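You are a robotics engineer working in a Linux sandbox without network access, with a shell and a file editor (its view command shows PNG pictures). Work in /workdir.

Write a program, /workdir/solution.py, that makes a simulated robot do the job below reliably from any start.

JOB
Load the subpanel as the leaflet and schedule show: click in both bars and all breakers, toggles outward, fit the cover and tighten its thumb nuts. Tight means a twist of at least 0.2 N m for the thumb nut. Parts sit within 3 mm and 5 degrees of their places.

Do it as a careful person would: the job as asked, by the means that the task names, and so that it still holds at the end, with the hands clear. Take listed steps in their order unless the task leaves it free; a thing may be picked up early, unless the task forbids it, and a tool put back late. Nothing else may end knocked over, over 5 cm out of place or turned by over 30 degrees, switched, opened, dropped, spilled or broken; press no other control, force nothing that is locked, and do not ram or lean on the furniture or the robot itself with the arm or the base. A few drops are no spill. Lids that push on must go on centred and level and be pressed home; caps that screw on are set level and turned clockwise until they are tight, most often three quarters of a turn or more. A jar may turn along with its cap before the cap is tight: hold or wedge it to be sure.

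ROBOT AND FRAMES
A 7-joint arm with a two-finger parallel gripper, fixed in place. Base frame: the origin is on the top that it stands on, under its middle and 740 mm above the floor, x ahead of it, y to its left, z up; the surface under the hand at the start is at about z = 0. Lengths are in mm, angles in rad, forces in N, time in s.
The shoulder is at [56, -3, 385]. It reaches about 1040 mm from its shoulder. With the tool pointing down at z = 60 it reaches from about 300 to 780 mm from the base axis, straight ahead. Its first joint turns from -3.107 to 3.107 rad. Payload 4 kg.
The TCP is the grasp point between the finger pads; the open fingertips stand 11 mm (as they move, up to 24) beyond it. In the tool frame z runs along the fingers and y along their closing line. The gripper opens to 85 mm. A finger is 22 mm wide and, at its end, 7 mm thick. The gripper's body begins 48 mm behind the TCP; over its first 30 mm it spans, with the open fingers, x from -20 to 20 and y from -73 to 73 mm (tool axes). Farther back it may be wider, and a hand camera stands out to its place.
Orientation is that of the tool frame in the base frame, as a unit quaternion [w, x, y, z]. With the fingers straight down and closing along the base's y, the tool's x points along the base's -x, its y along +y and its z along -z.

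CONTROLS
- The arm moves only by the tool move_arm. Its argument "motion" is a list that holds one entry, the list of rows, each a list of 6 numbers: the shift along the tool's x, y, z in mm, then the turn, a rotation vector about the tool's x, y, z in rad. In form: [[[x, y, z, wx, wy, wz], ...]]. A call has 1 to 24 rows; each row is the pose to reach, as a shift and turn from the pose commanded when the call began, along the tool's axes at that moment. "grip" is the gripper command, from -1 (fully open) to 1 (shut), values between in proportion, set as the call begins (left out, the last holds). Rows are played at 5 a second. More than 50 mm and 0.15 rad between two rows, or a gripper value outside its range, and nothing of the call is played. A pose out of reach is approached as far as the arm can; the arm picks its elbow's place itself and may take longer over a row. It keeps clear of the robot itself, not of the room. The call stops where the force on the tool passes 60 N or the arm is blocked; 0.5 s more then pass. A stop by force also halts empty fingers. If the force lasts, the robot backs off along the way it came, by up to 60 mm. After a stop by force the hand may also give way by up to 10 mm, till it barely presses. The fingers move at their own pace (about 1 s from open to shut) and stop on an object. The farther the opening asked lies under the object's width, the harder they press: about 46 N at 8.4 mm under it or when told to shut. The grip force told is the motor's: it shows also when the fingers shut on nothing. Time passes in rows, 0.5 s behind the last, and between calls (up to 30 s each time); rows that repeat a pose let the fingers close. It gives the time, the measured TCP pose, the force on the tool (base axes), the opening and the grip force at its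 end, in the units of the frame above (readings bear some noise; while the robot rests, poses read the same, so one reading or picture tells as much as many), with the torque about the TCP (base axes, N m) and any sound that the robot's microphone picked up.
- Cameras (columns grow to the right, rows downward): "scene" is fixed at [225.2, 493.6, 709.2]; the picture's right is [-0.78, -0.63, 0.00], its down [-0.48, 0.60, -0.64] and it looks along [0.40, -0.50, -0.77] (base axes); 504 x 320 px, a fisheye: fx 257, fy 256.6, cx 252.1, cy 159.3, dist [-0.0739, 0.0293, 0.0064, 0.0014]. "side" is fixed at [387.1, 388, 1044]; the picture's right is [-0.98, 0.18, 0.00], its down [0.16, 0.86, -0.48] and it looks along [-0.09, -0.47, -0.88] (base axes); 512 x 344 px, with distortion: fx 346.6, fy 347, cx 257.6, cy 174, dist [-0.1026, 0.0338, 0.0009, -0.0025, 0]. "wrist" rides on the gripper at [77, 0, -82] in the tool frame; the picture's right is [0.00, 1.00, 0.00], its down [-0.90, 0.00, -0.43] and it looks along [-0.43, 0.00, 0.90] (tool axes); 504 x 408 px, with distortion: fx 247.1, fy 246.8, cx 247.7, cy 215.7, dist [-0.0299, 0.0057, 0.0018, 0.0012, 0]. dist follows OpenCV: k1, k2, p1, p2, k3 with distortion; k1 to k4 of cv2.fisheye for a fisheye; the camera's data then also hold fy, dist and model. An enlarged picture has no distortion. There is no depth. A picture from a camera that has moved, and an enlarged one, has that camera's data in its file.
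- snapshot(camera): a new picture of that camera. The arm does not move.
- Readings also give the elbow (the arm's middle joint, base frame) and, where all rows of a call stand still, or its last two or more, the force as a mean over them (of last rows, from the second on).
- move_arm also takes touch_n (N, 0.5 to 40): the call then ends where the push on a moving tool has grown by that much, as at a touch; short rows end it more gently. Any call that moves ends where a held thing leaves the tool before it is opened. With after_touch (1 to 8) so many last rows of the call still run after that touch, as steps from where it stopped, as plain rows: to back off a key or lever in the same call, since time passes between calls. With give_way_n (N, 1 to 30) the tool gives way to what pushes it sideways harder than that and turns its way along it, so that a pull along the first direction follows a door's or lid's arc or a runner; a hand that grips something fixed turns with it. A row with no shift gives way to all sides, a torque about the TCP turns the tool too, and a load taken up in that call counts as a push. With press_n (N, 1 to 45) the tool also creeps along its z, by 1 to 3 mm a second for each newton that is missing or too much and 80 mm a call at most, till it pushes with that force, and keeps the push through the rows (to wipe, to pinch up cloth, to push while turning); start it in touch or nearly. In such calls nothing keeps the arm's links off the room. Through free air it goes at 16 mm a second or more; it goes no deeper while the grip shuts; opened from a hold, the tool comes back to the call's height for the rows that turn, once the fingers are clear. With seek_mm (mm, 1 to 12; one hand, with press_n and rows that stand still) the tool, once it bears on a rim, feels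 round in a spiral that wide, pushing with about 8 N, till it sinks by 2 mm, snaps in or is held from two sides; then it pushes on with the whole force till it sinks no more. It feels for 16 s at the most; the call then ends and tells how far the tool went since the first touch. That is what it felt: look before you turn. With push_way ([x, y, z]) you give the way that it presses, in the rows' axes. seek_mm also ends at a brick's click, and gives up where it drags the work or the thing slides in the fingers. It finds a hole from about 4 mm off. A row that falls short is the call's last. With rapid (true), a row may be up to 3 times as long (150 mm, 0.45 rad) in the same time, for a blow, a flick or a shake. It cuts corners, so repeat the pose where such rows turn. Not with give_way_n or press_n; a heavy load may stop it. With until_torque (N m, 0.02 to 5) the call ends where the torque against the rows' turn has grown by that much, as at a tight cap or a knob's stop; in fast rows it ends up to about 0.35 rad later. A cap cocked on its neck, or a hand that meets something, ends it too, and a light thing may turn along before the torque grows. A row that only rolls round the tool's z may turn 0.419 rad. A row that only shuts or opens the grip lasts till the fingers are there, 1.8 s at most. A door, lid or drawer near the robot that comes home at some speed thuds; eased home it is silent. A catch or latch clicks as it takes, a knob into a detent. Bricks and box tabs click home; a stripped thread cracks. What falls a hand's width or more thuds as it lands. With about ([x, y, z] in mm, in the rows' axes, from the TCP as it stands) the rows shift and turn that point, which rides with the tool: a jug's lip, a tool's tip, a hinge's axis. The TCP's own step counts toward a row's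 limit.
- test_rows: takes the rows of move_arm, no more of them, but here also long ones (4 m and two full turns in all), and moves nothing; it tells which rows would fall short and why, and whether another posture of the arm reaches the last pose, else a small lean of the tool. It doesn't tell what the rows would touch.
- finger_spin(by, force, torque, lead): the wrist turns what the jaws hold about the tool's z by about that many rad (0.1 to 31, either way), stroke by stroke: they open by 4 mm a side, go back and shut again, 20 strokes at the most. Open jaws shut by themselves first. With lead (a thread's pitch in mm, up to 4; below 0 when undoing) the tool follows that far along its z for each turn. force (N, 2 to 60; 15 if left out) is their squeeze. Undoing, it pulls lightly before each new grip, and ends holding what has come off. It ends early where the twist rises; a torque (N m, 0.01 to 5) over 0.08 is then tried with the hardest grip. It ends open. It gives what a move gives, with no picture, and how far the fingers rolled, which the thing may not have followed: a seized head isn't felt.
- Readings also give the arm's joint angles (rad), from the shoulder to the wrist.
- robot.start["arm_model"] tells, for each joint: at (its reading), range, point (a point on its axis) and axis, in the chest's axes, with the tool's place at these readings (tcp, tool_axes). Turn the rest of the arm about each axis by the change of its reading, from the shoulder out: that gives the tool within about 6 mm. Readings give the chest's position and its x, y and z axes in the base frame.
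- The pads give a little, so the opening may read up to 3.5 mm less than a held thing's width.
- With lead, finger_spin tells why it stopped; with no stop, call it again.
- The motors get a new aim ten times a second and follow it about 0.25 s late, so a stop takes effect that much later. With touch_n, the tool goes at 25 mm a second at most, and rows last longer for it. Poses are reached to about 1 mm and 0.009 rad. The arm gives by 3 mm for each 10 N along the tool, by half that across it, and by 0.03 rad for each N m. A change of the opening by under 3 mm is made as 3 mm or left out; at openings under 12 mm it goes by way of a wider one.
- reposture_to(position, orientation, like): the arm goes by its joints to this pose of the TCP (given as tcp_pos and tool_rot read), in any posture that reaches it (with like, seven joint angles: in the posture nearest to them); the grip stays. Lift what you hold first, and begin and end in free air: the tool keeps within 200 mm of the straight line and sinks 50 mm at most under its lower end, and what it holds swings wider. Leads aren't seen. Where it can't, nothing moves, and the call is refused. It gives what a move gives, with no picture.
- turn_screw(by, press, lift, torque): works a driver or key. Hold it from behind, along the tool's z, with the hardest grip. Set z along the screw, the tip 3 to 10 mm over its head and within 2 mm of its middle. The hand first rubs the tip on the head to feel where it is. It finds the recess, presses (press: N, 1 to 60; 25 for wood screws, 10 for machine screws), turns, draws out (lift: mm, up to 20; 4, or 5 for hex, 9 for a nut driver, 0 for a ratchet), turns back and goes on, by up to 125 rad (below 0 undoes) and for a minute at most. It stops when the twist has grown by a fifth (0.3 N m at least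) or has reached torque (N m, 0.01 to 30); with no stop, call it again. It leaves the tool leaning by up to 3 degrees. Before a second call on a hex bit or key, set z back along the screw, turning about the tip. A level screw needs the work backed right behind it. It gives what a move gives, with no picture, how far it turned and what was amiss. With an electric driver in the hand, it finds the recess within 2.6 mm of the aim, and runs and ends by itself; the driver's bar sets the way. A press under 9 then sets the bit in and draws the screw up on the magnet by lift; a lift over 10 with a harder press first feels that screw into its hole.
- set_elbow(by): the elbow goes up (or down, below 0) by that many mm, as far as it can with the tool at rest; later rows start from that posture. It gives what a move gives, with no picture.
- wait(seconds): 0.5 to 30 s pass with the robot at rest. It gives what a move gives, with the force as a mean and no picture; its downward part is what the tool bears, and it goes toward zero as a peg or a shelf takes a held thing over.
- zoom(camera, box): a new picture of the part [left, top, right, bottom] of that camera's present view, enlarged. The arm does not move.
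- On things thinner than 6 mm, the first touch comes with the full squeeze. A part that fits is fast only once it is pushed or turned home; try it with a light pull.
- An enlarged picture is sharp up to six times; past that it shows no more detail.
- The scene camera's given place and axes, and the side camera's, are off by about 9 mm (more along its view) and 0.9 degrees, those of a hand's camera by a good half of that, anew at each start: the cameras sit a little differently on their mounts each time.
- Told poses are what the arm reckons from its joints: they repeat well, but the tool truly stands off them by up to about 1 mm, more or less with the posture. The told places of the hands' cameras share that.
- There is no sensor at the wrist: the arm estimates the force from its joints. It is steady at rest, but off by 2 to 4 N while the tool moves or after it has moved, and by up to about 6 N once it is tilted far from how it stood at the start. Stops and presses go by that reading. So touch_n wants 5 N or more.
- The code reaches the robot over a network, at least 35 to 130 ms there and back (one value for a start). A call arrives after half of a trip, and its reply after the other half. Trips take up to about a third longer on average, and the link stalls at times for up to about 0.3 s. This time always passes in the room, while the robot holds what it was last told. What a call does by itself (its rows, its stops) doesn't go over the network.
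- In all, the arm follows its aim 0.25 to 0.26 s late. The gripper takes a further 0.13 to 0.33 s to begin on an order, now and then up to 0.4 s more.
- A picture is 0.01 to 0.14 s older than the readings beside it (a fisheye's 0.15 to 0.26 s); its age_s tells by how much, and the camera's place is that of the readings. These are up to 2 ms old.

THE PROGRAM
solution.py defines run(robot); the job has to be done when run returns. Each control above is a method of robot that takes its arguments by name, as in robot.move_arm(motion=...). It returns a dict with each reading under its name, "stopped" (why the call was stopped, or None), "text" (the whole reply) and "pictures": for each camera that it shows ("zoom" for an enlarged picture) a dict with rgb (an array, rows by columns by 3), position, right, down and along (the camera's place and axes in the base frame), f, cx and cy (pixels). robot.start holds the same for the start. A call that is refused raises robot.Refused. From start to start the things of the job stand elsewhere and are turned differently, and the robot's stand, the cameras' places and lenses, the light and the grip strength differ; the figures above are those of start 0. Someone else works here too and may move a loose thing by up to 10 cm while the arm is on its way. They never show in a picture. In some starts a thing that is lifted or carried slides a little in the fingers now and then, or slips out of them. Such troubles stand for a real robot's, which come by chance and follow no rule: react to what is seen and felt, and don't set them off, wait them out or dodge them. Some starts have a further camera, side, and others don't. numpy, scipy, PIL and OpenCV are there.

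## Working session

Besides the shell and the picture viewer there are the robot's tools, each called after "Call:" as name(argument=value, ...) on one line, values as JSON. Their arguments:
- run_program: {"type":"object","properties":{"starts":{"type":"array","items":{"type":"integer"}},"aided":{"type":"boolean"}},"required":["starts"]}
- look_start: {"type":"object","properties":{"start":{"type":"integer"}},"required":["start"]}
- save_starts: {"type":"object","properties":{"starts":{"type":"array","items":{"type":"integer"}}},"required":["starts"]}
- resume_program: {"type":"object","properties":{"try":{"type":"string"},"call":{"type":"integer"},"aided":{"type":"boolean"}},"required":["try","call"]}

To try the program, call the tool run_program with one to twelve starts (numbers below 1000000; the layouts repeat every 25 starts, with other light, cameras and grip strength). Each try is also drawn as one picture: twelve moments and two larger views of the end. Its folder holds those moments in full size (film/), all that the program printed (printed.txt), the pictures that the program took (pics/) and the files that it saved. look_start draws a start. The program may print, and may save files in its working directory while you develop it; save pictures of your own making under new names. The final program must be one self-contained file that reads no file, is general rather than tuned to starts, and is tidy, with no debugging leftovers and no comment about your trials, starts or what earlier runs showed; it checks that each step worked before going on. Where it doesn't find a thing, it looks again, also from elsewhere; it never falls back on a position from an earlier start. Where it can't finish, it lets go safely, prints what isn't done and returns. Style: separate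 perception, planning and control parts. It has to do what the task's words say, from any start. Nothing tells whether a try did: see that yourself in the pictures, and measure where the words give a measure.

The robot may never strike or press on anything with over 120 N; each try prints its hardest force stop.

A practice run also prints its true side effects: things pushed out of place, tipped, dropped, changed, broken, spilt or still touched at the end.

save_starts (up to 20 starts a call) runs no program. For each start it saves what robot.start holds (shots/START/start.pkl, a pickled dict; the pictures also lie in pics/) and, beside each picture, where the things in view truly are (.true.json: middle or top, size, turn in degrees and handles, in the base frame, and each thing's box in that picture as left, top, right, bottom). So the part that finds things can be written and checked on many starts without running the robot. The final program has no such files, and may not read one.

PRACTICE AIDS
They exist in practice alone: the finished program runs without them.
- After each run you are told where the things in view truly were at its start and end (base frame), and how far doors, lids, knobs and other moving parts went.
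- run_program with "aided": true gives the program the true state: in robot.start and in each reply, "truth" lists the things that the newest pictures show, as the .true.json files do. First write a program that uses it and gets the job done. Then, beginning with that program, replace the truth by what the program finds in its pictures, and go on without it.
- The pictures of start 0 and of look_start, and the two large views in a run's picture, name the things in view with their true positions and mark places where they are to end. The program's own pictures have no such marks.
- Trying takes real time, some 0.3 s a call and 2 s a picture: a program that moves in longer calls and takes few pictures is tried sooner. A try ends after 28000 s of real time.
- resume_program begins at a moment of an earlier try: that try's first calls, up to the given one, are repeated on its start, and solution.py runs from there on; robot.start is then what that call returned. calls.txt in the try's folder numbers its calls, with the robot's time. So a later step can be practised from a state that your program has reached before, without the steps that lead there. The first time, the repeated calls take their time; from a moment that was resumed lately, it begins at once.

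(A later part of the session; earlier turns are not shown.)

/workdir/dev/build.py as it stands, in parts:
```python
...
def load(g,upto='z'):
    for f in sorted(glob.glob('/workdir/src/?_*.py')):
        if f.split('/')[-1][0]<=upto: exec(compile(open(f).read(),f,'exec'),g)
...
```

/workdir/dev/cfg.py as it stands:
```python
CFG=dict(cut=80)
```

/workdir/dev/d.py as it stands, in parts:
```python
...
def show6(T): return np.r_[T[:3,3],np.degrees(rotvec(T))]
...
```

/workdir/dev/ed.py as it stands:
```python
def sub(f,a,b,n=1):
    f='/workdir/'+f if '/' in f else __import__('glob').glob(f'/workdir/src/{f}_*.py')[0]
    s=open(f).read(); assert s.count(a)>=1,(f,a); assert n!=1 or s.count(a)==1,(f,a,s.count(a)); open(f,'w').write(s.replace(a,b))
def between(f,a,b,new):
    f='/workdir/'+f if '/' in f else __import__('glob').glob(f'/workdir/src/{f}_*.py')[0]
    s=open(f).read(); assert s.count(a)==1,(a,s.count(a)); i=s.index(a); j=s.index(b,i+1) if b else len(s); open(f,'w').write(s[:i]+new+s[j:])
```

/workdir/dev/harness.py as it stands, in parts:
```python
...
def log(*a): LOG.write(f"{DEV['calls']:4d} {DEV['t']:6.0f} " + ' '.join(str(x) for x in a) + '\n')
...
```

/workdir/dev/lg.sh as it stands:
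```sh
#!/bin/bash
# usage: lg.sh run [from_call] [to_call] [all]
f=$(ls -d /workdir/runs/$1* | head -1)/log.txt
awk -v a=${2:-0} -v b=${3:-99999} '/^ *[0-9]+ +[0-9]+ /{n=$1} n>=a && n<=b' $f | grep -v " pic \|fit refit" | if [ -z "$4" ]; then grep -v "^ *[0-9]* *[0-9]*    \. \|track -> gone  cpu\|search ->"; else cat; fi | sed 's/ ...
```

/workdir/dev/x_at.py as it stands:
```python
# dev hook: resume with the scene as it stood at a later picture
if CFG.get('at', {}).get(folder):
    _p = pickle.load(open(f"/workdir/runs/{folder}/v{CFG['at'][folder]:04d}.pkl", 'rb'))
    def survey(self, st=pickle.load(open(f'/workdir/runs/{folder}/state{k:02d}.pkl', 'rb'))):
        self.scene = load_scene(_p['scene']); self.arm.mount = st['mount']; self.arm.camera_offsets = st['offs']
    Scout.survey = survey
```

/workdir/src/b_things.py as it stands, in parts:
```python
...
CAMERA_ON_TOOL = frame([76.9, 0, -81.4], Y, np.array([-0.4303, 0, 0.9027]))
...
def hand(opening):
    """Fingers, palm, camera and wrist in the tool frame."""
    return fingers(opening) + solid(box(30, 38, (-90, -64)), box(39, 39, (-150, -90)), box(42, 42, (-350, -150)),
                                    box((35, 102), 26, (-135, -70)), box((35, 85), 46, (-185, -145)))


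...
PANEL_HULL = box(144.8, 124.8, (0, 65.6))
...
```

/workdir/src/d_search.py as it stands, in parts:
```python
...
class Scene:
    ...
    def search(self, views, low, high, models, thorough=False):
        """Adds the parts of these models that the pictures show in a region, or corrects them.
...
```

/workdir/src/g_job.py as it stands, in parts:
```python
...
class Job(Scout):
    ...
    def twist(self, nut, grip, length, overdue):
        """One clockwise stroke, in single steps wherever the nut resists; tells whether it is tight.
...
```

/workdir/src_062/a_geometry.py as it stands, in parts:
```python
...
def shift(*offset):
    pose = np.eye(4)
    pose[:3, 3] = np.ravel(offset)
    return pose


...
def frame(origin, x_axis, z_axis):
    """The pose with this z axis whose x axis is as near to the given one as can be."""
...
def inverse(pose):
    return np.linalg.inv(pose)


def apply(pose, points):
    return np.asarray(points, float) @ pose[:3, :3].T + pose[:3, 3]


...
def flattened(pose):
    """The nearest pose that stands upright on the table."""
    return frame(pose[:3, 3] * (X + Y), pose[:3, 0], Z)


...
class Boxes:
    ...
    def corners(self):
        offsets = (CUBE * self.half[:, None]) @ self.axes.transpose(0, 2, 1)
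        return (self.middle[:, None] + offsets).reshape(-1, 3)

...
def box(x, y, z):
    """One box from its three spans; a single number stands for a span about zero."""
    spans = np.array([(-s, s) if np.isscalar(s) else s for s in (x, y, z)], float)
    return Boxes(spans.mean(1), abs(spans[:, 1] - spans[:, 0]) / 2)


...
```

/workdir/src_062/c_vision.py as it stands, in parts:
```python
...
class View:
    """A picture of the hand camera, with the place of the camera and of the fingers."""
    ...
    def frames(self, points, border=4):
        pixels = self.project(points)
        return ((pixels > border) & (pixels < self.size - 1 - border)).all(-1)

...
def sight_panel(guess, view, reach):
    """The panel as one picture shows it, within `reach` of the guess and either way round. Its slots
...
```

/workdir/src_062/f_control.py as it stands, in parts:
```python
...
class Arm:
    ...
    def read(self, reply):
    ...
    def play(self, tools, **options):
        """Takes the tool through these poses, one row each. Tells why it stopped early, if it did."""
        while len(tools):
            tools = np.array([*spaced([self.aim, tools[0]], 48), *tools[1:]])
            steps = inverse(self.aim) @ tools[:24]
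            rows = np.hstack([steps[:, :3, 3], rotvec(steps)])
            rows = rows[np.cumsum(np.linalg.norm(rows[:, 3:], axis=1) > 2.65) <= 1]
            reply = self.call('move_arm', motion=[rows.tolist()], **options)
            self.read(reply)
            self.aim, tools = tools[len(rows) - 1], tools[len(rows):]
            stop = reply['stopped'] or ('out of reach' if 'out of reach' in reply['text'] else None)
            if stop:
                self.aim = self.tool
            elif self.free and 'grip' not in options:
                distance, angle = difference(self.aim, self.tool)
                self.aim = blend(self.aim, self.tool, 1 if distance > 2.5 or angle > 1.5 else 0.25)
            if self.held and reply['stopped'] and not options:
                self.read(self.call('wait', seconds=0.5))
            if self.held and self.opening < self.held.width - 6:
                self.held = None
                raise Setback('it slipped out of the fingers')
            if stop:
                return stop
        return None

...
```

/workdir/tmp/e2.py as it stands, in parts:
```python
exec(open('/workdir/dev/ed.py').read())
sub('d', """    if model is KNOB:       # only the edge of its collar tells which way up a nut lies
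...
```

```bash
cd /workdir && W=170 dev/lg.sh 063_start468 0 130 | cut -c1-170 | head -70
```

```text
 19 30 sight s=0.77 seen=0.73 [ -7.2 1.1 -12.9 -0.6 0.6 -177.9]
 19 30 cal 1 [ -0.1 1.2 -12.9 -0.2 0.5 0.1] [311.7 251.4 -0. -0. -0. -89.6]
 22 49 sight s=0.80 seen=0.71 [ 1.7 -3.2 0.1 -0. 0.1 0. ]
 22 49 cal 2 [ -1.9 1.4 -12.8 -0.1 0.5 0.1] [310.4 249.9 -0. -0. -0. -89.6]
 24 57 sight s=0.77 seen=0.61 [ 0.6 -0.5 -0.3 -0.1 -0.1 -0. ]
 24 57 cal 3 [ -1.9 1.3 -12.9 -0.1 0.5 0.1] [310.3 249.6 -0. -0. -0. -89.6]
 26 65 sight s=0.77 seen=0.66 [-3.9 -0.2 1.2 0.1 -0.2 -0.1]
 26 65 cal 4 [ -2.6 0.8 -13.2 -0.2 0.5 0.3] [310.5 250.3 -0. 0. -0. -89.9]
 28 75 sight s=0.76 seen=0.63 [ 1.9 -1.6 0.3 -0.1 -0. 0. ]
 28 75 cal 5 [ -2.7 0.1 -13.4 -0.2 0.5 0.3] [310.4 249.6 -0. 0. -0. -89.9]
 31 89 sight s=0.77 seen=0.61 [-0.6 -0.8 0.4 -0.1 -0.1 -0. ]
 31 89 cal 6 [ -2.6 0.5 -13.3 -0.1 0.5 0.3] [310.1 249.8 -0. 0. -0. -89.9]
 33 98 sight s=0.76 seen=0.66 [ 3.6 -1.3 1.4 -0.2 0.1 -0. ]
 33 98 cal 7 [ -2.1 0. -13.4 -0.2 0.4 0.5] [310.1 249.2 -0. -0. -0. -90. ]
 35 109 sight s=0.78 seen=0.63 [-1.1 -0.8 0.4 -0. -0. -0. ]
 35 109 cal 8 [ -2.3 0.3 -13.3 -0.2 0.4 0.5] [310. 249.4 -0. -0. -0. -90. ]
 37 118 sight s=0.81 seen=0.71 [-0.3 -1. 0.5 0.1 -0.1 0. ]
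 37 118 cal 9 [ -2.4 0.4 -13.3 -0.2 0.4 0.4] [309.9 249.5 -0. -0. -0. -90. ]
 37 118 measure_panel -> (True, array([ -2.4, 0.4, -13.3, -0.2, 0.4, 0.4]), array([309.9, 249.5, -0. , -0. , -0. , -90. ])) cpu=64.7
 37 118 tour 
 72 212 survey -> 2 boards
<cover [282 -80 9] +z s=0.73 g=1.5>
<20 A brea [491 568 12] +y s=0.62 g=1.5 mis=0.13/1.30>
<20 A brea [360 578 12] +y s=0.62 g=1.4 mis=0.07/1.39>
<arc fault [103 518 12] +y s=0.61 g=1.6 mis=0.06/0.55>
<arc fault [ 29 296 12] +y s=0.59 g=1.4 mis=0.07/0.50>
<ground fa [339 672 12] -y s=0.59 g=1.5 mis=0.22/0.62>
<20 A brea [401 454 12] +y s=0.59 g=1.5 mis=0.15/1.25>
<ground fa [240 477 12] -y s=0.58 g=1.5 mis=0.13/0.49>
<range bre [329 794 25] +y s=0.57 g=1.4 mis=0.06/1.80>
<dryer bre [486 783 25] -y s=0.55 g=1.6 mis=0.06/1.67>
<15 A brea [255 603 34] +z s=0.53 g=1.4 mis=0.29/1.79>
<15 A brea [209 691 12] -y s=0.47 g=1.5 mis=0.14/1.40>
<15 A brea [ 30 663 12] -y s=0.44 g=1.5 mis=0.10/1.62>
<neutral b [488 66 7] -x s=0.70 g=1.6 scr=0.0>
<ground ba [ 559 -254 7] -x s=0.73 g=1.5 scr=0.0>
<thumb nut [565 -69 8] +z s=0.82 g=1.6>
<thumb nut [ 496 -133 8] +z s=0.74 g=1.6> cpu=114.6
 72 212 fill ===== 0 neutral bar left holder
 72 212 inspect <neutral b [488 66 7] -x s=0.70 g=1.6 scr=0.0>
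 79 263 inspect -> <neutral b [491 67 7] +x s=0.62 g=0.3 scr=2.0> cpu=11.5
 79 263 pick_up <neutral b [491 67 7] +x s=0.62 g=0.3 scr=2.0>
 85 281 fit confirm s=0.73 seen=0.94 [-0.5 -0.5 -3.6 -0.3 0. -0. ]
 85 281 fit confirm s=0.65 seen=0.82 [-0.2 0.1 -0. 0. -0. -0. ]
 85 281 fit confirm s=0.65 seen=0.88 [-0.3 0. -0. -0. -0. -0. ]
 85 281 fit confirm s=0.65 seen=0.94 [-0.3 -0. -0. 0. -0. -0. ]
 85 281 fit confirm s=0.64 seen=0.94 [-0.3 -0.1 0. 0. -0. -0. ]
 85 281 fit confirm s=0.64 seen=0.85 [-0.3 -0.1 0. 0. -0. -0. ]
 85 281 fit confirm s=0.64 seen=0.78 [-0.2 -0.1 0.1 0.1 -0. -0. ]
 90 288 pick_up -> w=18 tilt=30 cpu=2.3
 93 294 in_hand s=0.73 seen=0.74 w=232 [-0.1 -1.3 -0. 0.1 -0. 0. ] 
 93 294 carry -> place=False tilt=60 cpu=1.9
 93 294 set_down 
 95 300 let_go snaps=0 pops=0
 97 302 pick_up <neutral b [490 -31 70] +y s=0.62 g=0.3 scr=2.0>
 101 314 fit confirm s=0.39 seen=0.93 [ 1.3 0.2 -1.7 0. 0.2 -0. ]
 101 314 fit confirm s=0.35 seen=0.77 [-0. -0.1 -0.5 0. 0. -0. ]
 101 314 fit confirm s=0.35 seen=0.85 [ 0. 0.1 -0.1 0. -0. -0. ]
 101 314 fit confirm s=0.38 seen=0.89 [-0. 0.2 0.2 0. -0. -0. ]
 101 314 fit confirm s=0.40 seen=0.93 [-0. -0.1 -0.1 0. 0.1 -0. ]
 101 314 fit confirm s=0.39 seen=0.87 [-0. -0.6 -0.9 0. 0.1 0. ]
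 101 314 fit confirm s=0.39 seen=0.81 [ 0.1 -0.6 0.5 0. -0.2 0. ]
 106 321 pick_up -> w=14 tilt=45 cpu=2.2
 111 332 in_hand s=0.60 seen=0.69 w=199 [-0.2 -1.3 2.3 0. -0. -0. ] 
 111 332 carry -> place=True tilt=45 cpu=1.1
 111 332 install 
 111 332 fit install s=0.45 seen=0.31 [ 0.8 -1.9 0.9 -0. -0. 0.1]
 116 341 let_go snaps=1 pops=0
 121 346 fill ===== 1 ground bar right holder
 121 346 inspect <ground ba [ 559 -254 7] -x s=0.73 g=1.5 scr=0.0>
```

```bash
cd /workdir && cat > tmp/c1.py <<'EOF'
import glob,re,os,numpy as np
np.set_printoptions(precision=1,suppress=True,linewidth=200)
def vec(s): return np.array([float(x) for x in s.replace(',',' ').split()])
rows=[]
for folder in sorted(glob.glob('/workdir/runs/05[48]_start*')+glob.glob('/workdir/runs/06[03]_start*')):
    conf=[];last=None;mount=None;sig=[];hand=[];inst=[]
    for l in open(folder+'/log.txt'):
        if m:=re.search(r'cal \d+ \[(.*?)\]',l): mount=vec(m.group(1))
        if m:=re.search(r'sight s=.*\[(.*?)\]',l): sig.append(vec(m.group(1)))
        if m:=re.search(r'fit confirm s=(\S+).*\[(.*?)\]',l):
            n=l.split()[0]
            if n!=last and float(m.group(1))>.4: conf.append(vec(m.group(2)))
            last=n
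        if m:=re.search(r'in_hand s=(\S+).*\[(.*?)\]',l):
            if 'SLID' not in l: hand.append(vec(m.group(2)))
    conf=np.array(conf); d=np.linalg.norm(conf[:,:3],axis=1); h=np.linalg.norm(np.array(hand)[:,:3],axis=1)
    rows.append((np.median(d),os.path.basename(folder),mount,np.percentile(d,90),np.median(h),np.sqrt((np.array(sig)[1:,:3]**2).mean(0))))
rows.sort(key=lambda r:-r[0])
for r in rows[:10]+rows[-4:]: print(r[1],f'conf med {r[0]:.1f} p90 {r[3]:.1f} hand {r[4]:.1f}',r[2],r[5])
M=np.array([r[2] for r in rows]); print(M.mean(0),M.std(0)); print(np.corrcoef(abs(M[:,2]),[r[0] for r in rows])[0,1], np.sort(M[:,2]))
EOF
python tmp/c1.py; sed -n 237,259p src/c_vision.py; grep -n "def look" -A22 src/f_control.py; grep -n "def show\|def six\|def d6" -A3 dev/harness.py | head -20; grep -n "fit " dev/harness.py | head
```

```text
def calibrate(sightings):
    """How the camera sits on its mount, and where the panel stands, from pictures of the panel, each with
    its pose in the camera's frame. At each the arm may have been a little off its readings."""
    def motion(values, usual_shift, usual_turn):
        return shift(usual_shift * values[:3]) @ twist(np.radians(usual_turn) * values[3:])

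    def poses(unknowns):
        return motion(unknowns[:6], 6, 0.7), first @ motion(np.r_[unknowns[6:8], 0, 0, 0, unknowns[8]], 50, 20)

    def errors(unknowns):
        (mount, panel), rows = poses(unknowns), [unknowns]
        for (view, seen), slip in zip(sightings, unknowns[9:].reshape(-1, 6)):
            there = apply(seen, marks)
            due = apply(inverse(view.told @ motion(slip, 0.5, 0.06) @ mount) @ panel, marks)
            framed = view.frames(apply(view.pose, there))
            rows.append((due * there[:, 2:] / due[:, 2:] - there)[framed, :2].ravel() / 0.3)
        return np.concatenate(rows)

    marks = (PANEL_HULL + box(84, 90, (4, 20)) + box(40, 40, (14, 20))).corners()
    first = flattened(sightings[0][0].pose @ sightings[0][1])
    return poses(least_squares(errors, np.zeros(9 + 6 * len(sightings)), loss='soft_l1', f_scale=2).x)


57:    def look(self, points=None, margin=12.0):
58-        """A picture of the hand camera: the whole view, or enlarged round some points."""
59-        if points is None:
60-            return self.view(self.call('snapshot', camera='wrist')['pictures']['wrist'])
61-        self.lens.told = self.tool @ CAMERA_ON_TOOL
62-        self.lens.remount(self.mount)
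63-        size, pixels = self.lens.size, self.lens.project(points)
64-        low, high = np.clip(pixels.min(0), 0, size), np.clip(pixels.max(0), 0, size)
65-        needed = high - low + 2 * margin / self.lens.grain(points.mean(0))
66-        half = size / 2 * np.clip((needed / size).max(), 0.17, 0.95)
67-        middle = np.clip((low + high) / 2, half, size - half)
68-        reply = self.call('zoom', camera='wrist', box=np.r_[middle - half, middle + half].tolist())
69-        return self.view(reply['pictures']['zoom'])
70-
71-    def play(self, tools, **options):
72-        """Takes the tool through these poses, one row each. Tells why it stopped early, if it did."""
73-        while len(tools):
74-            tools = np.array([*spaced([self.aim, tools[0]], 48), *tools[1:]])
75-            steps = inverse(self.aim) @ tools[:24]
76-            rows = np.hstack([steps[:, :3, 3], rotvec(steps)])
77-            rows = rows[np.cumsum(np.linalg.norm(rows[:, 3:], axis=1) > 2.65) <= 1]
78-            reply = self.call('move_arm', motion=[rows.tolist()], **options)
79-            self.read(reply)Traceback (most recent call last):
  File "/workdir/tmp/c1.py", line 16, in <module>
    conf=np.array(conf); d=np.linalg.norm(conf[:,:3],axis=1); h=np.linalg.norm(np.array(hand)[:,:3],axis=1)
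                                          ~~~~^^^^^^
IndexError: too many indices for array: array is 1-dimensional, but 2 were indexed
```

```bash
cd /workdir && sed -i 's/    conf=np.array(conf); d=/    if not conf or not hand: continue\n    conf=np.array(conf); d=/' tmp/c1.py && python tmp/c1.py; grep -n "def fit" -A10 dev/harness.py | cut -c1-220 | head -30
```

```text
063_start468 conf med 2.3 p90 4.7 hand 0.7 [ -2.4   0.4 -13.3  -0.2   0.4   0.4] [2.1 1.5 0.7]
060_start456 conf med 1.2 p90 2.2 hand 0.7 [ 1.3  2.3  3.6 -0.3 -0.4  0.1] [1.7 1.  0.9]
063_start469 conf med 1.1 p90 1.7 hand 0.5 [ 4.  -0.8  7.2 -0.2  0.1  0. ] [0.9 1.1 0.3]
058_start444 conf med 1.0 p90 2.0 hand 0.6 [ 0.7 -3.9  1.1 -0.3  0.2  0.3] [2.5 0.6 0.3]
060_start461 conf med 1.0 p90 1.7 hand 0.8 [ 6.3 -4.  -6.1 -0.4 -0.   0.1] [2.1 2.1 1. ]
060_start458 conf med 1.0 p90 1.6 hand 0.6 [ 0.1  4.1 11.3 -0.1 -0.   0.7] [2.6 2.1 0.4]
060_start454 conf med 1.0 p90 1.7 hand 0.6 [-4.7  1.9  9.6  0.3  0.3  0.1] [3.7 0.7 0.3]
060_start455 conf med 1.0 p90 1.4 hand 0.6 [-3.2  2.6  5.9 -0.1  0.2  0.2] [2.1 3.9 0.5]
058_start449 conf med 1.0 p90 1.5 hand 0.7 [ 0.6 -4.2 -0.4 -0.3  0.1 -0.1] [2.8 0.5 0.4]
058_start451 conf med 1.0 p90 1.8 hand 0.6 [-3.   1.   4.2 -0.2  0.2  0.6] [0.5 1.5 0.1]
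060_start457 conf med 0.7 p90 1.3 hand 0.5 [-2.7  0.8  4.7 -0.3  0.5  0.2] [1.1 3.2 0.6]
058_start441 conf med 0.7 p90 1.8 hand 0.8 [-4.4 -3.6 -5.2 -0.  -0.1 -0.4] [1.4 3.  0.5]
063_start472 conf med 0.7 p90 1.4 hand 0.6 [-0.   0.3 -0.1 -0.2  0.5 -0.1] [0.5 0.7 0.2]
060_start462 conf med 0.7 p90 1.6 hand 0.6 [-1.6  0.2  4.8 -0.  -0.2 -0.2] [1.3 2.  0.4]
[ 0.4 -0.2  1.6 -0.2  0.   0.1] [2.5 2.9 5.8 0.3 0.3 0.3]
0.4567655835525436 [-13.3 -10.9  -6.1  -5.4  -5.2  -3.7  -3.6  -3.2  -2.5  -1.9  -0.9  -0.4  -0.2  -0.1   1.1   1.2   1.5   1.9   2.    2.3   3.6   3.6   3.7   4.2   4.4   4.6   4.7   4.8   5.3   5.9   7.2   7.2   9.6
  11.3  11.6  12.9]
54:    def fit(shape, pose, views, ways, reach, blockers=Boxes()):
55-        r = fit0(shape, pose, views, ways, reach, blockers); who = sys._getframe(1).f_code.co_name
56-        if who not in ('judge', 'score_part', 'fit_in_hand', 'sight_panel', 'find_boards', 'refit', '<listcomp>', '<genexpr>'): log('   fit', who, f's={r.score:.2f} seen={r.seen:.2f}', s6(inverse(pose) @ r.pose))
57-        return r
58-    global fit_in_hand, calibrate, sight_panel
59-    cal0, sp0 = calibrate, sight_panel
60-    def calibrate(s):
61-        r = cal0(s); log('   cal', len(s), s6(r[0]), s6(r[1])); return r
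62-    def sight_panel(g, v, *a):
63-        r = sp0(g, v, *a); log('   sight', f's={r.score:.2f} seen={r.seen:.2f}', s6(inverse(g) @ r.pose)); return r
64-    fih = fit_in_hand
65:    def fit_in_hand(shape, grip, up, view, blockers):
66-        r, slid = fih(shape, grip, up, view, blockers); pose = view.tool @ inverse(grip.pose)
67-        log('   in_hand', f's={r.score:.2f} seen={r.seen:.2f} w={r.weight:.0f}', s6(shift(-shape.middle) @ inverse(pose) @ r.pose @ shift(shape.middle)), 'SLID' * bool(slid)); return r, slid
68-    def save(self, place):
69-        k = PLACES.index(place); DEV['step'] = k
70-        pickle.dump(dict(scene=dump_scene(self.scene), mount=self.arm.mount, offs=self.arm.camera_offsets, lens=self.arm.lens_picture, calls=DEV['calls']), open(f'state{k:02d}.pkl', 'wb'))
71-        if k >= CFG.get('stop', 99): raise Missing('dev stop')
72-        return f'===== {k} {place.kind.name} {place.where}'
73-    wrap(Job, 'fill', save)
74-    wrap(Scout, 'survey', None, lambda s, r: f'{len(s.scene.boards)} boards\n' + '\n'.join(desc(p) for p in s.scene.loose))
75-    wrap(Scout, 'measure_panel', None, lambda s, r, *a: (r, s6(s.arm.mount), r and s6(s.scene.panel)))
```

```bash
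cd /workdir && cat > tmp/c2.py <<'EOF'
import sys,re,os; sys.path.insert(0,'/workdir/dev'); from d import *
def cal(sightings, free_z=0, free_f=0, slipw=1):
    def motion(values, usual_shift, usual_turn):
        return shift(usual_shift * values[:3]) @ twist(np.radians(usual_turn) * values[3:])
    def poses(u):
        return motion(u[:6], 6, 0.7), shift(free_z*u[9]*Z)@first @ motion(np.r_[u[6:8], 0, 0, 0, u[8]], 50, 20)
    def errors(u):
        (mount, panel), rows = poses(u), [u]
        for (view, seen), slip in zip(sightings, u[11:].reshape(-1, 6)):
            there = apply(seen, marks)
            due = apply(inverse(view.told @ motion(slip, 0.5*slipw, 0.06*slipw) @ mount) @ panel, marks)
            framed = view.frames(apply(view.pose, there))
            rows.append(((1+free_f*u[10])*due * there[:, 2:] / due[:, 2:] - there)[framed, :2].ravel() / 0.3)
        return np.concatenate(rows)
    marks = (PANEL_HULL + box(84, 90, (4, 20)) + box(40, 40, (14, 20))).corners()
    first = flattened(sightings[0][0].pose @ sightings[0][1])
    r=least_squares(errors, np.zeros(11 + 6 * len(sightings)), loss='soft_l1', f_scale=2)
    m,p=poses(r.x); return m,p,1+free_f*r.x[10],r.cost,r.x[11:].reshape(-1,6)
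def sightings(run):
    ns=[int(l.split()[0]) for l in open(RD(run)+'/log.txt') if re.search(r' cal \d',l)]
    last=RVS(run,ns[-1]+1,ns[-1]+12)[0]; S=[]
    for n in ns:
        v=RV(run,n,last.d['mount']); f=sight_panel(last.scene.panel,v,20); S.append((v,inverse(v.pose)@f.pose))
    return S
if __name__=='__main__':
  for run in sys.argv[1:]:
    S=sightings(run); print(run, 'f',S[0][0].focal)
    for kw in ({},dict(free_z=5),dict(free_f=.02),dict(free_z=5,free_f=.02)):
        m,p,f,c,sl=cal(S,**kw); print('  ',kw,show6(m),show6(p)[:3],f'f={f:.4f} cost={c:.1f}')
EOF
time python tmp/c2.py 063_start468 060_start458 063_start472
```

```text
063_start468 f [338. 338.]
   {} [ -2.36   0.42 -13.26  -0.16   0.44   0.45] [309.88 249.46   0.  ] f=1.0000 cost=46.2
   {'free_z': 5} [ -2.15   2.14 -19.81  -0.15   0.45   0.42] [310.24 249.67   6.96] f=1.0000 cost=12.0
   {'free_f': 0.02} [ -2.36   0.41 -13.3   -0.16   0.44   0.45] [309.88 249.46   0.  ] f=1.0001 cost=46.2
   {'free_z': 5, 'free_f': 0.02} [ -2.15   2.14 -19.8   -0.14   0.45   0.42] [310.24 249.67   6.96] f=1.0000 cost=12.0
060_start458 f [340.8 340.8]
   {} [ 0.09  4.12 11.32 -0.12 -0.04  0.71] [309.74 100.09  -0.  ] f=1.0000 cost=12.8
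   {'free_z': 5} [ 0.09  4.17 11.17 -0.12 -0.04  0.71] [309.75 100.09   0.16] f=1.0000 cost=12.8
   {'free_f': 0.02} [ 0.09  4.13 11.39 -0.12 -0.04  0.71] [309.74 100.09  -0.  ] f=0.9997 cost=12.8
   {'free_z': 5, 'free_f': 0.02} [ 0.09  4.18 11.24 -0.12 -0.04  0.71] [309.76 100.09   0.16] f=0.9997 cost=12.7
063_start472 f [368. 368.]
   {} [-0.04  0.33 -0.08 -0.23  0.53 -0.07] [291.89 195.4    0.  ] f=1.0000 cost=8.2
   {'free_z': 5} [-0.04  0.45 -0.39 -0.23  0.52 -0.07] [291.92 195.41   0.34] f=1.0000 cost=8.1
   {'free_f': 0.02} [-0.04  0.35  0.01 -0.22  0.53 -0.07] [291.89 195.4    0.  ] f=0.9997 cost=8.1
   {'free_z': 5, 'free_f': 0.02} [-0.04  0.46 -0.29 -0.22  0.52 -0.07] [291.92 195.41   0.34] f=0.9997 cost=8.0
real	2m36.706s
user	4m55.704s
sys	0m0.685s
```

```bash
cd /workdir && for r in 063_start468 063_start467; do echo $r; grep -A14 "pick_up <thumb\|pick_up <cover\|pick_up <neutral" runs/$r/log.txt | grep "touch_n=12" | tr -s ' ' | cut -c1-120; grep "in_hand" runs/$r/log.txt | tr -s ' ' | tail -4| cut -c1-120;  grep "fit install" runs/$r/log.txt | tr -s ' ' | cut -c1-120; done; sed -n 1,56p src/f_control.py
```

```text
063_start468
 103 317 . 7 touch_n=12 p [508.2 -29.4 84.2] F [-0.2 1. -0.4] Tz 0.3 op 25.8 q [ 0. 1.3 0.2 0.8 -0.1 1.7 0.1] el 483
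1239 2533 . 8 touch_n=12 p [281.4 -79.9 31.1] F [0.3 1.1 0.5] Tz 0.2 op 27.9 q [-0.3 0.9 0. 2.4 0.3 0. -0.2] el 648
1261 2567 . 8 touch_n=12 p [565.3 -67.9 27.5] F [-0.1 -0.6 -1.3] Tz -0.02 op 37.7 q [-0.1 1. 0.1 1.6 -0.1 0.5 -0.9] el 6
1352 2787 . 7 touch_n=12 p [ 496.4 -134. 27.2] F [-0.6 0. -0.5] Tz 0.23 op 37.1 q [-0.1 1. 0.3 1.8 -0.6 0.4 1.2] el 622
1268 2579 in_hand s=0.85 seen=0.39 w=178 [ 1.8 -2.2 -0.5 -0. -0. -0. ] 
1274 2584 in_hand s=0.82 seen=0.36 w=162 [-0.1 0.3 -0.2 -0. -0. -0. ] 
1360 2797 in_hand s=0.90 seen=0.38 w=190 [ 0.2 1.8 -0.2 0. -0. 0. ] 
1366 2803 in_hand s=0.90 seen=0.38 w=196 [ 0. -0.1 -0.1 0. -0. 0. ] 
 111 332 fit install s=0.45 seen=0.31 [ 0.8 -1.9 0.9 -0. -0. 0.1]
 190 480 fit install s=0.65 seen=0.27 [-1.2 -1.2 0.8 -0.1 0. -0. ]
 271 672 fit install s=0.55 seen=0.31 [ 0.2 1.3 1.2 0. -0. 0. ]
 331 797 fit install s=0.35 seen=0.32 [ 1.4 -1. 0.5 -0. -0.1 0.2]
 481 1103 fit install s=0.50 seen=0.23 [ 0.8 3.1 0.5 0. -0. -0.2]
 526 1209 fit install s=0.60 seen=0.21 [-0.1 1.8 0.5 0. -0.1 -0.1]
 552 1274 fit install s=0.64 seen=0.19 [-0.1 0. 0.7 -0. -0. -0. ]
 616 1407 fit install s=0.60 seen=0.17 [ 0. -0.1 0.4 -0. -0. -0. ]
 667 1515 fit install s=0.62 seen=0.14 [ 0.1 0.3 0.4 -0. -0.1 -0. ]
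 710 1596 fit install s=0.59 seen=0.19 [-0. -0.3 0.4 -0. -0. 0. ]
 754 1685 fit install s=0.60 seen=0.18 [-0. 0.3 0.5 -0. -0. -0. ]
 828 1830 fit install s=0.64 seen=0.17 [-0.1 -0.1 0.7 0. -0. 0.1]
 886 1960 fit install s=0.61 seen=0.17 [-0.2 -0.1 0.4 0. -0. 0.1]
 953 2101 fit install s=0.32 seen=0.19 [-1. -2.2 1.1 -0. 0. -0.2]
1018 2208 fit install s=0.60 seen=0.12 [ 0.8 1. 0.5 -0. -0.1 0.1]
1058 2290 fit install s=0.61 seen=0.10 [ 0.2 0.3 0.4 -0. -0. -0.1]
1244 2542 fit install s=0.62 seen=0.18 [-0.1 -0. 0.3 -0. -0. 0.1]
1268 2579 fit install s=0.63 seen=0.06 [ 1.5 2.8 0.4 -0. 0. 0.2]
1360 2797 fit install s=0.68 seen=0.06 [-0. 0.5 -0.3 0. 0. -0.1]
063_start467
 74 248 . 7 touch_n=12 p [580.8 -49.2 25.3] F [-0.7 -1.5 0.4] Tz 0.03 op 29.9 q [-0.1 1. -0. 1.6 0. 0.6 0.6] el 603
 92 289 . 8 touch_n=12 p [ 602.3 -124.4 26.7] F [0.1 1.3 0.6] Tz -0.03 op 29.9 q [-0.7 1.2 -0.2 1.5 -0.9 0.8 2.5] el 523
 107 321 . 8 touch_n=12 p [ 21.3 348.8 80.1] F [0.2 1.6 1.6] Tz -0.08 op 26.0 q [ 1.9 1.3 -0. 1.1 0.2 1.7 0.1] el 481
 679 1422 . 7 touch_n=12 p [ 306.4 -122.8 30. ] F [-0.4 -0.8 0.6] Tz 0.32 op 28.1 q [-0.4 0.9 0. 2.3 0.3 0.2 0.1] el 649
 701 1454 . 8 touch_n=12 p [474.1 -64.7 27.2] F [-0.8 -0.9 1.5] Tz 0.1 op 37.5 q [-0.1 0.9 0.1 1.9 -0.2 0.3 -0.9] el 639
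 793 1671 . 8 touch_n=12 p [479.5 -10. 28. ] F [-0.1 -0.4 -0.4] Tz 0.17 op 37.3 q [ 0.1 0.9 0.2 2. -0.6 0.3 1.6] el 637
 660 1395 in_hand s=0.54 seen=0.43 w=264 [-0.3 0.1 0.4 0.1 0. 0.1] 
 684 1430 in_hand s=0.84 seen=0.27 w=1018 [-0.4 0. -0.1 0. 0.1 -0. ] 
 708 1466 in_hand s=0.85 seen=0.39 w=176 [-0.6 0.4 -0.4 -0. 0. -0. ] 
 800 1681 in_hand s=0.89 seen=0.42 w=204 [ 0.3 0.1 0. -0. 0. 0. ] 
 113 331 fit install s=0.64 seen=0.34 [-0.2 0. 0.4 0. -0. 0. ]
 184 470 fit install s=0.62 seen=0.27 [ 0.2 0.4 0. -0. -0. -0. ]
 223 565 fit install s=0.48 seen=0.31 [ 0.6 0.4 0.8 0.1 -0.1 0.1]
 263 648 fit install s=0.52 seen=0.28 [-0.1 -0.1 0.3 -0. -0. -0. ]
 290 696 fit install s=0.55 seen=0.23 [-0.2 -0.1 0.3 -0. -0.1 0. ]
 328 768 fit install s=0.53 seen=0.21 [ 0.1 -0.3 0.3 0. -0. -0. ]
 369 848 fit install s=0.58 seen=0.18 [ 0. 0.3 0.3 0. -0. 0. ]
 430 967 fit install s=0.60 seen=0.15 [ 0.2 -0. 0.3 0. 0. -0.1]
 472 1052 fit install s=0.56 seen=0.20 [-0.6 0.3 0.3 0.1 -0. 0.1]
 513 1132 fit install s=0.56 seen=0.18 [ 0.2 -0.2 0.5 0. -0. -0. ]
 538 1173 fit install s=0.58 seen=0.19 [-0.1 0. 0.7 0. -0. 0. ]
 567 1228 fit install s=0.57 seen=0.19 [ 0.1 0. 0.4 0. -0.1 -0. ]
 618 1321 fit install s=0.59 seen=0.13 [ 0.3 -0. 0.3 0. -0.1 0. ]
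 660 1395 fit install s=0.60 seen=0.10 [-0.1 0.1 0.4 0. -0.1 -0. ]
 684 1430 fit install s=0.57 seen=0.17 [ 0. -0.1 0.4 0. -0. -0.1]
 708 1466 fit install s=0.66 seen=0.06 [-0.3 0. 0. -0. -0. -0.1]
 800 1681 fit install s=0.60 seen=0.05 [ 0.6 -0.2 0.6 0. 0. 0.2]


# ======================================================================================
# Control: the arm, its fingers and its camera
# ======================================================================================

def spaced(tools, steps):
    """Rows along a path of poses, `steps` mm apart; a turn counts by how far it swings the wrist."""
    tools = np.asarray(tools)
    moves = np.linalg.norm(np.diff(tools[:, :3, 3], axis=0), axis=1)
    turns = np.linalg.norm(rotvec(inverse(tools[:-1]) @ tools[1:]), axis=1)
    progress = np.r_[0, np.cumsum(np.maximum(moves, 330 * turns) / steps + 1e-6)]
    marks = np.interp(np.linspace(0, progress[-1], int(progress[-1]) + 2)[1:], progress, np.arange(len(tools)))
    return [blend(tools[int(mark)], tools[int(np.ceil(mark))], mark % 1) for mark in marks]


class Arm:
    """Moves the tool and keeps the latest readings. `aim` is the pose last commanded."""
    STIFFNESS = np.array([6.0, 6.0, 2.9])       # N for each mm that the arm gives, along the tool's axes

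    def __init__(self, robot):
        self.robot, self.mount = robot, SAME
        self.held = None                    # the grip on the part in hand
        self.snaps, self.pops = 0, 0        # how often a part was heard to go home, and to come loose
        self.read(robot.start)
        self.aim, self.camera_offsets = self.tool, []
        self.asked = self.opening           # the opening last commanded
        self.idle = self.force              # the force as it read before the latest touch
        self.lens = self.view(robot.start['pictures']['wrist'])

    def call(self, control, **arguments):
        try:
            return getattr(self.robot, control)(**arguments)
        except self.robot.Refused as refusal:
            raise Setback(f'{control} was refused: {refusal}') from refusal

    def read(self, reply):
        self.tool = shift(reply['tcp_pos'])
        self.tool[:3, :3] = Rotation.from_quat(np.roll(reply['tool_rot'], -1)).as_matrix()
        self.force, self.torque = np.array(reply['ft_force']), np.array(reply['torque'])
        self.opening, self.joints, self.elbow = reply['opening'], np.array(reply['joint angles']), reply['elbow']
        heard = reply['text'].partition('heard')[2]
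        self.snaps += heard.count('snap') + heard.count('click')
        self.pops += heard.count('pop')

    @property
    def free(self):
        """Whether nothing keeps the tool from its aim: it neither pushes nor is shut on something fixed."""
        return abs(self.force).max() < 8 and (self.held or self.asked > 0)

    def view(self, picture):
        """A picture as a view, with the camera's told place brought in line with the tool's."""
        told = frame(picture['position'], np.array(picture['right']), picture['along'])
        self.camera_offsets.append(told[:3, 3] - (self.tool @ CAMERA_ON_TOOL)[:3, 3])
        return View(picture, shift(-np.median(self.camera_offsets, axis=0)) @ told, self.opening, self.mount)
```

```bash
cd /workdir && cat > tmp/c3.py <<'EOF'
import sys,re,os; sys.path.insert(0,'/workdir/dev'); from d import *
rows=[]
for folder in sorted(glob.glob('/workdir/runs/05[48]_start*')+glob.glob('/workdir/runs/06[03]_start*')):
    f=sorted(glob.glob(folder+'/state*.pkl'))
    if not f: continue
    o=np.array(pickle.load(open(f[-1],'rb'))['offs']); rows.append((np.linalg.norm(np.median(o,0)),os.path.basename(folder),np.median(o,0),o.std(0),o[:3]))
rows.sort(key=lambda r:-r[0])
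for r in rows[:8]+rows[-2:]: print(r[1],r[2],r[3],r[4].ravel())
EOF
python tmp/c3.py; cat runs/063_start468/pics/*wrist*.json 2>/dev/null | head -c 900; ls runs/063_start468 runs/063_start468/pics | grep -v "^v[0-9]" | head -40
```

```text
063_start468 [-1.09 -0.85 -6.95] [3.04 1.69 1.75] [ 2.8  -0.7  -6.6   0.29 -2.69 -7.38 -1.31 -2.57 -7.15]
058_start447 [ 1.02 -0.02 -0.76] [0.84 0.83 0.54] [-0.3  -0.1  -0.8   0.78  0.82 -0.88  1.38  0.93 -0.7 ]
060_start457 [ 0.45 -0.79 -0.39] [0.28 0.24 0.22] [ 0.5  -0.74 -0.3   0.96 -0.83 -0.51  0.28 -0.76 -0.5 ]
060_start458 [ 0.83 -0.32 -0.34] [0.23 0.25 0.19] [ 0.86 -0.55 -0.35  0.81 -0.14 -0.61  0.66 -0.18 -0.4 ]
054_start435 [-0.8   0.32 -0.37] [0.3  0.22 0.24] [-1.    0.41 -0.1  -0.63  0.31 -0.22 -0.81  0.33 -0.75]
063_start473 [-0.84  0.2  -0.35] [0.22 0.22 0.25] [-1.    0.3  -0.6  -0.96  0.12  0.63 -0.7   0.14 -0.3 ]
060_start461 [-0.83  0.22 -0.38] [0.22 0.22 0.19] [-0.9   0.35 -0.1  -1.15  0.32 -0.13 -0.71  0.51 -0.4 ]
060_start452 [ 0.61  0.59 -0.39] [0.22 0.2  0.2 ] [ 0.4   0.3  -0.3   0.53  0.58 -0.15  0.75  0.38 -0.44]
058_start441 [ 0.42  0.38 -0.18] [0.25 0.18 0.25] [ 0.7   0.45 -0.4   0.36  0.47 -0.39  0.41  0.65 -0.26]
063_start472 [-0.18  0.51 -0.21] [0.24 0.2  0.2 ] [ 0.    0.4  -0.1  -0.06  0.52 -0.27  0.01  0.68  0.01]
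{"position": [126.1, 413.4, 387.8], "right": [-0.0001, 1.0, 0.0003], "down": [0.9031, -0.0, 0.4296], "along": [0.4296, 0.0003, -0.9031], "f": 247.1, "cx": 247.7, "cy": 215.7, "fy": 246.8, "dist": [-0.0299, 0.0057, 0.0018, 0.0012, 0], "model": "radial", "age_s": 0.053}{"position": [31.6, 535.0, 487.9], "right": [0.9987, 0.0514, -0.0009], "down": [0.0502, -0.9703, 0.2366], "along": [0.0113, -0.2363, -0.9716], "f": 247.1, "cx": 247.7, "cy": 215.7, "fy": 246.8, "dist": [-0.0299, 0.0057, 0.0018, 0.0012, 0], "model": "radial", "age_s": 0.047}{"position": [327.6, 463.8, 488.1], "right": [0.8666, -0.4992, -0.0008], "down": [-0.4853, -0.8426, 0.2333], "along": [-0.1171, -0.2018, -0.9724], "f": 247.1, "cx": 247.7, "cy": 215.7, "fy": 246.8, "dist": [-0.0299, 0.0057, 0.0018, 0.0012, 0], "model": "radial", "age_s": 0.049}{"position": [537.3, 242.4, 487.7], "right": [0.455, -0.8905, -0.004], "down": [runs/063_start468:
calls.txt
film
film.png
log.txt
pics
printed.txt
solution.py
state00.pkl
state01.pkl
state02.pkl
state03.pkl
state04.pkl
state05.pkl
state06.pkl
state07.pkl
state08.pkl
state09.pkl
state10.pkl
state11.pkl
state12.pkl
state13.pkl
state14.pkl
state15.pkl
state16.pkl

runs/063_start468/pics:
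000_scene.json
000_scene.png
000_side.json
000_side.png
000_wrist.json
000_wrist.png
003_wrist.json
003_wrist.png
006_wrist.json
006_wrist.png
008_wrist.json
008_wrist.png
010_wrist.json
```

```bash
cd /workdir && cat > tmp/e3.py <<'EOF'
exec(open('/workdir/dev/ed.py').read())
sub('f', """        self.aim, self.camera_offsets = self.tool, []
""", """        self.aim = self.tool
        self.offsets = np.zeros((0, 7))     # equations for how the camera's told place stands off the readings
""")
sub('f', '''        """A picture as a view, with the camera's told place brought in line with the tool's."""
        told = frame(picture['position'], np.array(picture['right']), picture['along'])
        self.camera_offsets.append(told[:3, 3] - (self.tool @ CAMERA_ON_TOOL)[:3, 3])
        return View(picture, shift(-np.median(self.camera_offsets, axis=0)) @ told, self.opening, self.mount)
''', '''        """A picture as a view. The camera's told place is brought in line with the tool's readings, from
        which it stands off by one fixed shift along the base's axes and another along the tool's."""
        told = frame(picture['position'], np.array(picture['right']), picture['along'])
        axes = np.hstack([np.eye(3), self.tool[:3, :3]])
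        self.offsets = np.vstack([self.offsets, np.c_[axes, (told - self.tool @ CAMERA_ON_TOOL)[:3, 3]]])
        shifts = np.linalg.lstsq(self.offsets[:, :6], self.offsets[:, 6], rcond=None)[0]
        return View(picture, shift(-axes @ shifts) @ told, self.opening, self.mount)
''')
EOF
python tmp/e3.py; grep -n "camera_offsets\|offs" dev/*.py | cut -c1-260; sed -n 1,52p dev/harness.py | cut -c1-240; head -c 600 runs/063_start468/calls.txt
```

```text
dev/harness.py:70:        pickle.dump(dict(scene=dump_scene(self.scene), mount=self.arm.mount, offs=self.arm.camera_offsets, lens=self.arm.lens_picture, calls=DEV['calls']), open(f'state{k:02d}.pkl', 'wb'))
dev/harness.py:104:        def survey(self): self.scene = load_scene(st['scene']); self.arm.mount = st['mount']; self.arm.camera_offsets = st['offs']
dev/harness.py:107:    if 'offset' in CFG:
dev/harness.py:109:        Job.lower = lambda self, target, *a: lower0(self, shift(CFG['offset'] * (self.part.model is not KNOB) * heading(rng.uniform(0, 360))) @ target, *a)
dev/x_at.py:5:        self.scene = load_scene(_p['scene']); self.arm.mount = st['mount']; self.arm.camera_offsets = st['offs']
CFG = {}
exec(open('/workdir/dev/cfg.py').read())
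_run = run
DEV = dict(calls=0, t=0.0, pic=0, depth=0)
def s6(T): return np.r_[T[:3, 3], np.degrees(rotvec(T))].round(1)
def log(*a): LOG.write(f"{DEV['calls']:4d} {DEV['t']:6.0f} " + ' '.join(str(x) for x in a) + '\n')
class Spy:
    def __init__(s, robot): s._r = robot; s.start = robot.start; s.Refused = robot.Refused
    def __getattr__(s, name):
        f = getattr(s._r, name)
        def call(**kw):
            try: r = f(**kw)
            except s.Refused as e: log('REFUSED', name, e); raise
            DEV['calls'] += 1; DEV['t'] = r.get('time', DEV['t'])
            if 'truth' in r: DEV['truth'] = r['truth']
            if 'tcp_pos' in r and name not in ('snapshot', 'zoom'):
                extra = [l[:170] for l in r['text'].split('\n') if not l.startswith(('time', 'tcp_pos', 'tool_rot', 'ft_force', 'torque', 'opening', 'finger_force', 'joint', 'elbow', 'chest', 'mean f', 'stops so far'))]
                extra = [l.replace('out of reach, approached as far as the arm can:','OOR').replace("the force on the tool changed by as much as was asked; the commanded pose now lies on the row's line, as far along as the tool got", 'touch
                o = {k: (np.round(v, 2) if k != 'push_way' else '') for k, v in kw.items() if k != 'motion'}
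                log('   .', name if name != 'move_arm' else len(kw['motion'][0]), *[f'{k}={v}' for k, v in o.items()], 'p', np.array(r['tcp_pos']), 'F', np.array(r['ft_force']), 'Tz', r['torque'][2], 'op', r['opening'], 'q', np.array(r['joi
            return r
        return call
def pack(p): return dict(model=MODELS.index(p.model), pose=p.pose, score=p.score, misfits={KINDS.index(k): v for k, v in p.misfits.items()}, grain=p.grain, screws=p.screws)
def unpack(d): return Part(MODELS[d['model']], d['pose'], d['score'], {KINDS[k]: v for k, v in d['misfits'].items()}, d['grain'], d['screws'])
def dump_scene(sc):
    return sc and dict(table=sc.table, panel=sc.panel, boards={(0 if k is LEAFLET else 1): v for k, v in sc.boards.items()}, loose=[pack(p) for p in sc.loose], fitted=[pack(p) for p in sc.fitted])
def load_scene(d):
    sc = Scene(d['table']); sc.panel = d['panel']; sc.boards = {(LEAFLET, SCHEDULE_BOARD)[k]: v for k, v in d['boards'].items()}
    sc.loose = [unpack(p) for p in d['loose']]; sc.fitted = [unpack(p) for p in d['fitted']]; return sc
def desc(p, sc=None):
    if p is None: return 'None'
    up = 'xyz'[abs(p.pose[2, :3]).argmax()]; up = ('+' if p.pose[2, 'xyz'.index(up)] > 0 else '-') + up
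    m = sorted(p.misfits.values())
    return f"<{p.kind.name[:9]} {p.middle.round().astype(int)} {up} s={p.score:.2f} g={p.grain:.1f}" + (f" mis={m[0]:.2f}/{m[1]:.2f}" if len(m) > 1 else f" scr={p.screws:.1f}" if p.model in BARS else '') + '>'
def wrap(cls, name, before=None, after=None):
    f = getattr(cls, name)
    def g(self, *a, **k):
        if before: log(name, before(self, *a, **k))
        t = time.process_time(); r = f(self, *a, **k)
        if after: log(name, '->', after(self, r, *a, **k), f'cpu={time.process_time() - t:.1f}')
        return r
    setattr(cls, name, g)
def install_spies():
    global fit
    view0 = Arm.view
    def view(self, picture):
        v = view0(self, picture); n = DEV['calls']; v.n = n
        d = {k: x for k, x in picture.items() if k != 'rgb'}; job = DEV.get('job')
        d.update(jpg=cv2.imencode('.jpg', picture['rgb'][:, :, ::-1], [cv2.IMWRITE_JPEG_QUALITY, 96, cv2.IMWRITE_JPEG_SAMPLING_FACTOR, cv2.IMWRITE_JPEG_SAMPLING_FACTOR_444])[1], told=v.told, opening=self.opening, mount=self.mount, truth=DEV
                 held=self.held and (self.held.pose, self.held.width), scene=job and dump_scene(job.scene), part=job and job.part and pack(job.part), step=DEV.get('step'))
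        pickle.dump(d, open(f'v{n:04d}.pkl', 'wb')); log('   pic', 'zoom' if 'dist' not in picture else 'wide'); return v
    Arm.view = view
1 1.6 s move_arm
2 3.8 s move_arm
3 3.8 s snapshot
4 6.6 s move_arm
5 6.7 s snapshot
6 8.9 s move_arm
7 8.9 s snapshot
8 11.0 s move_arm
9 11.1 s snapshot
10 13.2 s move_arm
11 13.3 s snapshot
12 16.1 s move_arm
13 16.2 s snapshot
14 18.3 s move_arm
15 19.5 s set_elbow
16 19.6 s snapshot
17 26.4 s move_arm
18 30.2 s move_arm
19 30.3 s zoom
20 45.3 s move_arm
21 48.7 s move_arm
22 48.8 s zoom
23 56.7 s move_arm
24 56.8 s zoom
25 64.7 s move_arm
26 64.8 s zoom
27 74.9 s move_arm
28 75.0 s zoom
29 84.4 s move_arm
30 89.4 s set_elbow
31 89.5 s zoom
32 97.9 s move_arm
33 98.0 s zoom
34 108.7 s move
```

```bash
cd /workdir && sed -i "s/offs=self.arm.camera_offsets/offs=self.arm.offsets/; s/; self.arm.camera_offsets = st\['offs'\]/; self.arm.offsets = self.arm.offsets if isinstance(st['offs'], list) else st['offs']/" dev/harness.py dev/x_at.py && grep -c camera_offsets dev/*.py | grep -v ":0"; ls shots | wc -l; ls shots | tr '\n' ' '
```

```text
25
0 1 10 11 12 13 14 15 16 17 18 19 2 20 21 22 23 24 3 4 5 6 7 8 9 
```

Call:
save_starts(starts=[100000,100001,100002,100003,100004,100005,100006,100007,100008,100009,100010,100011,100012,100013,100014,100015,100016,100017,100018,100019])

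```text
shots/100000: start.pkl, pics/000_scene.true.json, pics/000_wrist.true.json, pics/000_side.true.json
shots/100001: start.pkl, pics/000_scene.true.json, pics/000_wrist.true.json, pics/000_side.true.json
shots/100002: start.pkl, pics/000_scene.true.json, pics/000_wrist.true.json, pics/000_side.true.json
shots/100003: start.pkl, pics/000_scene.true.json, pics/000_wrist.true.json, pics/000_side.true.json
shots/100004: start.pkl, pics/000_scene.true.json, pics/000_wrist.true.json, pics/000_side.true.json
shots/100005: start.pkl, pics/000_scene.true.json, pics/000_wrist.true.json, pics/000_side.true.json
shots/100006: start.pkl, pics/000_scene.true.json, pics/000_wrist.true.json, pics/000_side.true.json
shots/100007: start.pkl, pics/000_scene.true.json, pics/000_wrist.true.json, pics/000_side.true.json
shots/100008: start.pkl, pics/000_scene.true.json, pics/000_wrist.true.json, pics/000_side.true.json
shots/100009: start.pkl, pics/000_scene.true.json, pics/000_wrist.true.json, pics/000_side.true.json
shots/100010: start.pkl, pics/000_scene.true.json, pics/000_wrist.true.json, pics/000_side.true.json
shots/100011: start.pkl, pics/000_scene.true.json, pics/000_wrist.true.json, pics/000_side.true.json
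shots/100012: start.pkl, pics/000_scene.true.json, pics/000_wrist.true.json, pics/000_side.true.json
shots/100013: start.pkl, pics/000_scene.true.json, pics/000_wrist.true.json, pics/000_side.true.json
shots/100014: start.pkl, pics/000_scene.true.json, pics/000_wrist.true.json, pics/000_side.true.json
shots/100015: start.pkl, pics/000_scene.true.json, pics/000_wrist.true.json, pics/000_side.true.json
shots/100016: start.pkl, pics/000_scene.true.json, pics/000_wrist.true.json, pics/000_side.true.json
shots/100017: start.pkl, pics/000_scene.true.json, pics/000_wrist.true.json, pics/000_side.true.json
shots/100018: start.pkl, pics/000_scene.true.json, pics/000_wrist.true.json, pics/000_side.true.json
shots/100019: start.pkl, pics/000_scene.true.json, pics/000_wrist.true.json, pics/000_side.true.json
```

Call:
save_starts(starts=[100020,100021,100022,100023,100024,100025,100026,100027,100028,100029,100030,100031,100032,100033,100034,100035,100036,100037,100038,100039])

```text
shots/100020: start.pkl, pics/000_scene.true.json, pics/000_wrist.true.json, pics/000_side.true.json
shots/100021: start.pkl, pics/000_scene.true.json, pics/000_wrist.true.json, pics/000_side.true.json
shots/100022: start.pkl, pics/000_scene.true.json, pics/000_wrist.true.json, pics/000_side.true.json
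shots/100023: start.pkl, pics/000_scene.true.json, pics/000_wrist.true.json, pics/000_side.true.json
shots/100024: start.pkl, pics/000_scene.true.json, pics/000_wrist.true.json, pics/000_side.true.json
shots/100025: start.pkl, pics/000_scene.true.json, pics/000_wrist.true.json, pics/000_side.true.json
shots/100026: start.pkl, pics/000_scene.true.json, pics/000_wrist.true.json, pics/000_side.true.json
shots/100027: start.pkl, pics/000_scene.true.json, pics/000_wrist.true.json, pics/000_side.true.json
shots/100028: start.pkl, pics/000_scene.true.json, pics/000_wrist.true.json, pics/000_side.true.json
shots/100029: start.pkl, pics/000_scene.true.json, pics/000_wrist.true.json, pics/000_side.true.json
shots/100030: start.pkl, pics/000_scene.true.json, pics/000_wrist.true.json, pics/000_side.true.json
shots/100031: start.pkl, pics/000_scene.true.json, pics/000_wrist.true.json, pics/000_side.true.json
shots/100032: start.pkl, pics/000_scene.true.json, pics/000_wrist.true.json, pics/000_side.true.json
shots/100033: start.pkl, pics/000_scene.true.json, pics/000_wrist.true.json, pics/000_side.true.json
shots/100034: start.pkl, pics/000_scene.true.json, pics/000_wrist.true.json, pics/000_side.true.json
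shots/100035: start.pkl, pics/000_scene.true.json, pics/000_wrist.true.json, pics/000_side.true.json
shots/100036: start.pkl, pics/000_scene.true.json, pics/000_wrist.true.json, pics/000_side.true.json
shots/100037: start.pkl, pics/000_scene.true.json, pics/000_wrist.true.json, pics/000_side.true.json
shots/100038: start.pkl, pics/000_scene.true.json, pics/000_wrist.true.json, pics/000_side.true.json
shots/100039: start.pkl, pics/000_scene.true.json, pics/000_wrist.true.json, pics/000_side.true.json
```

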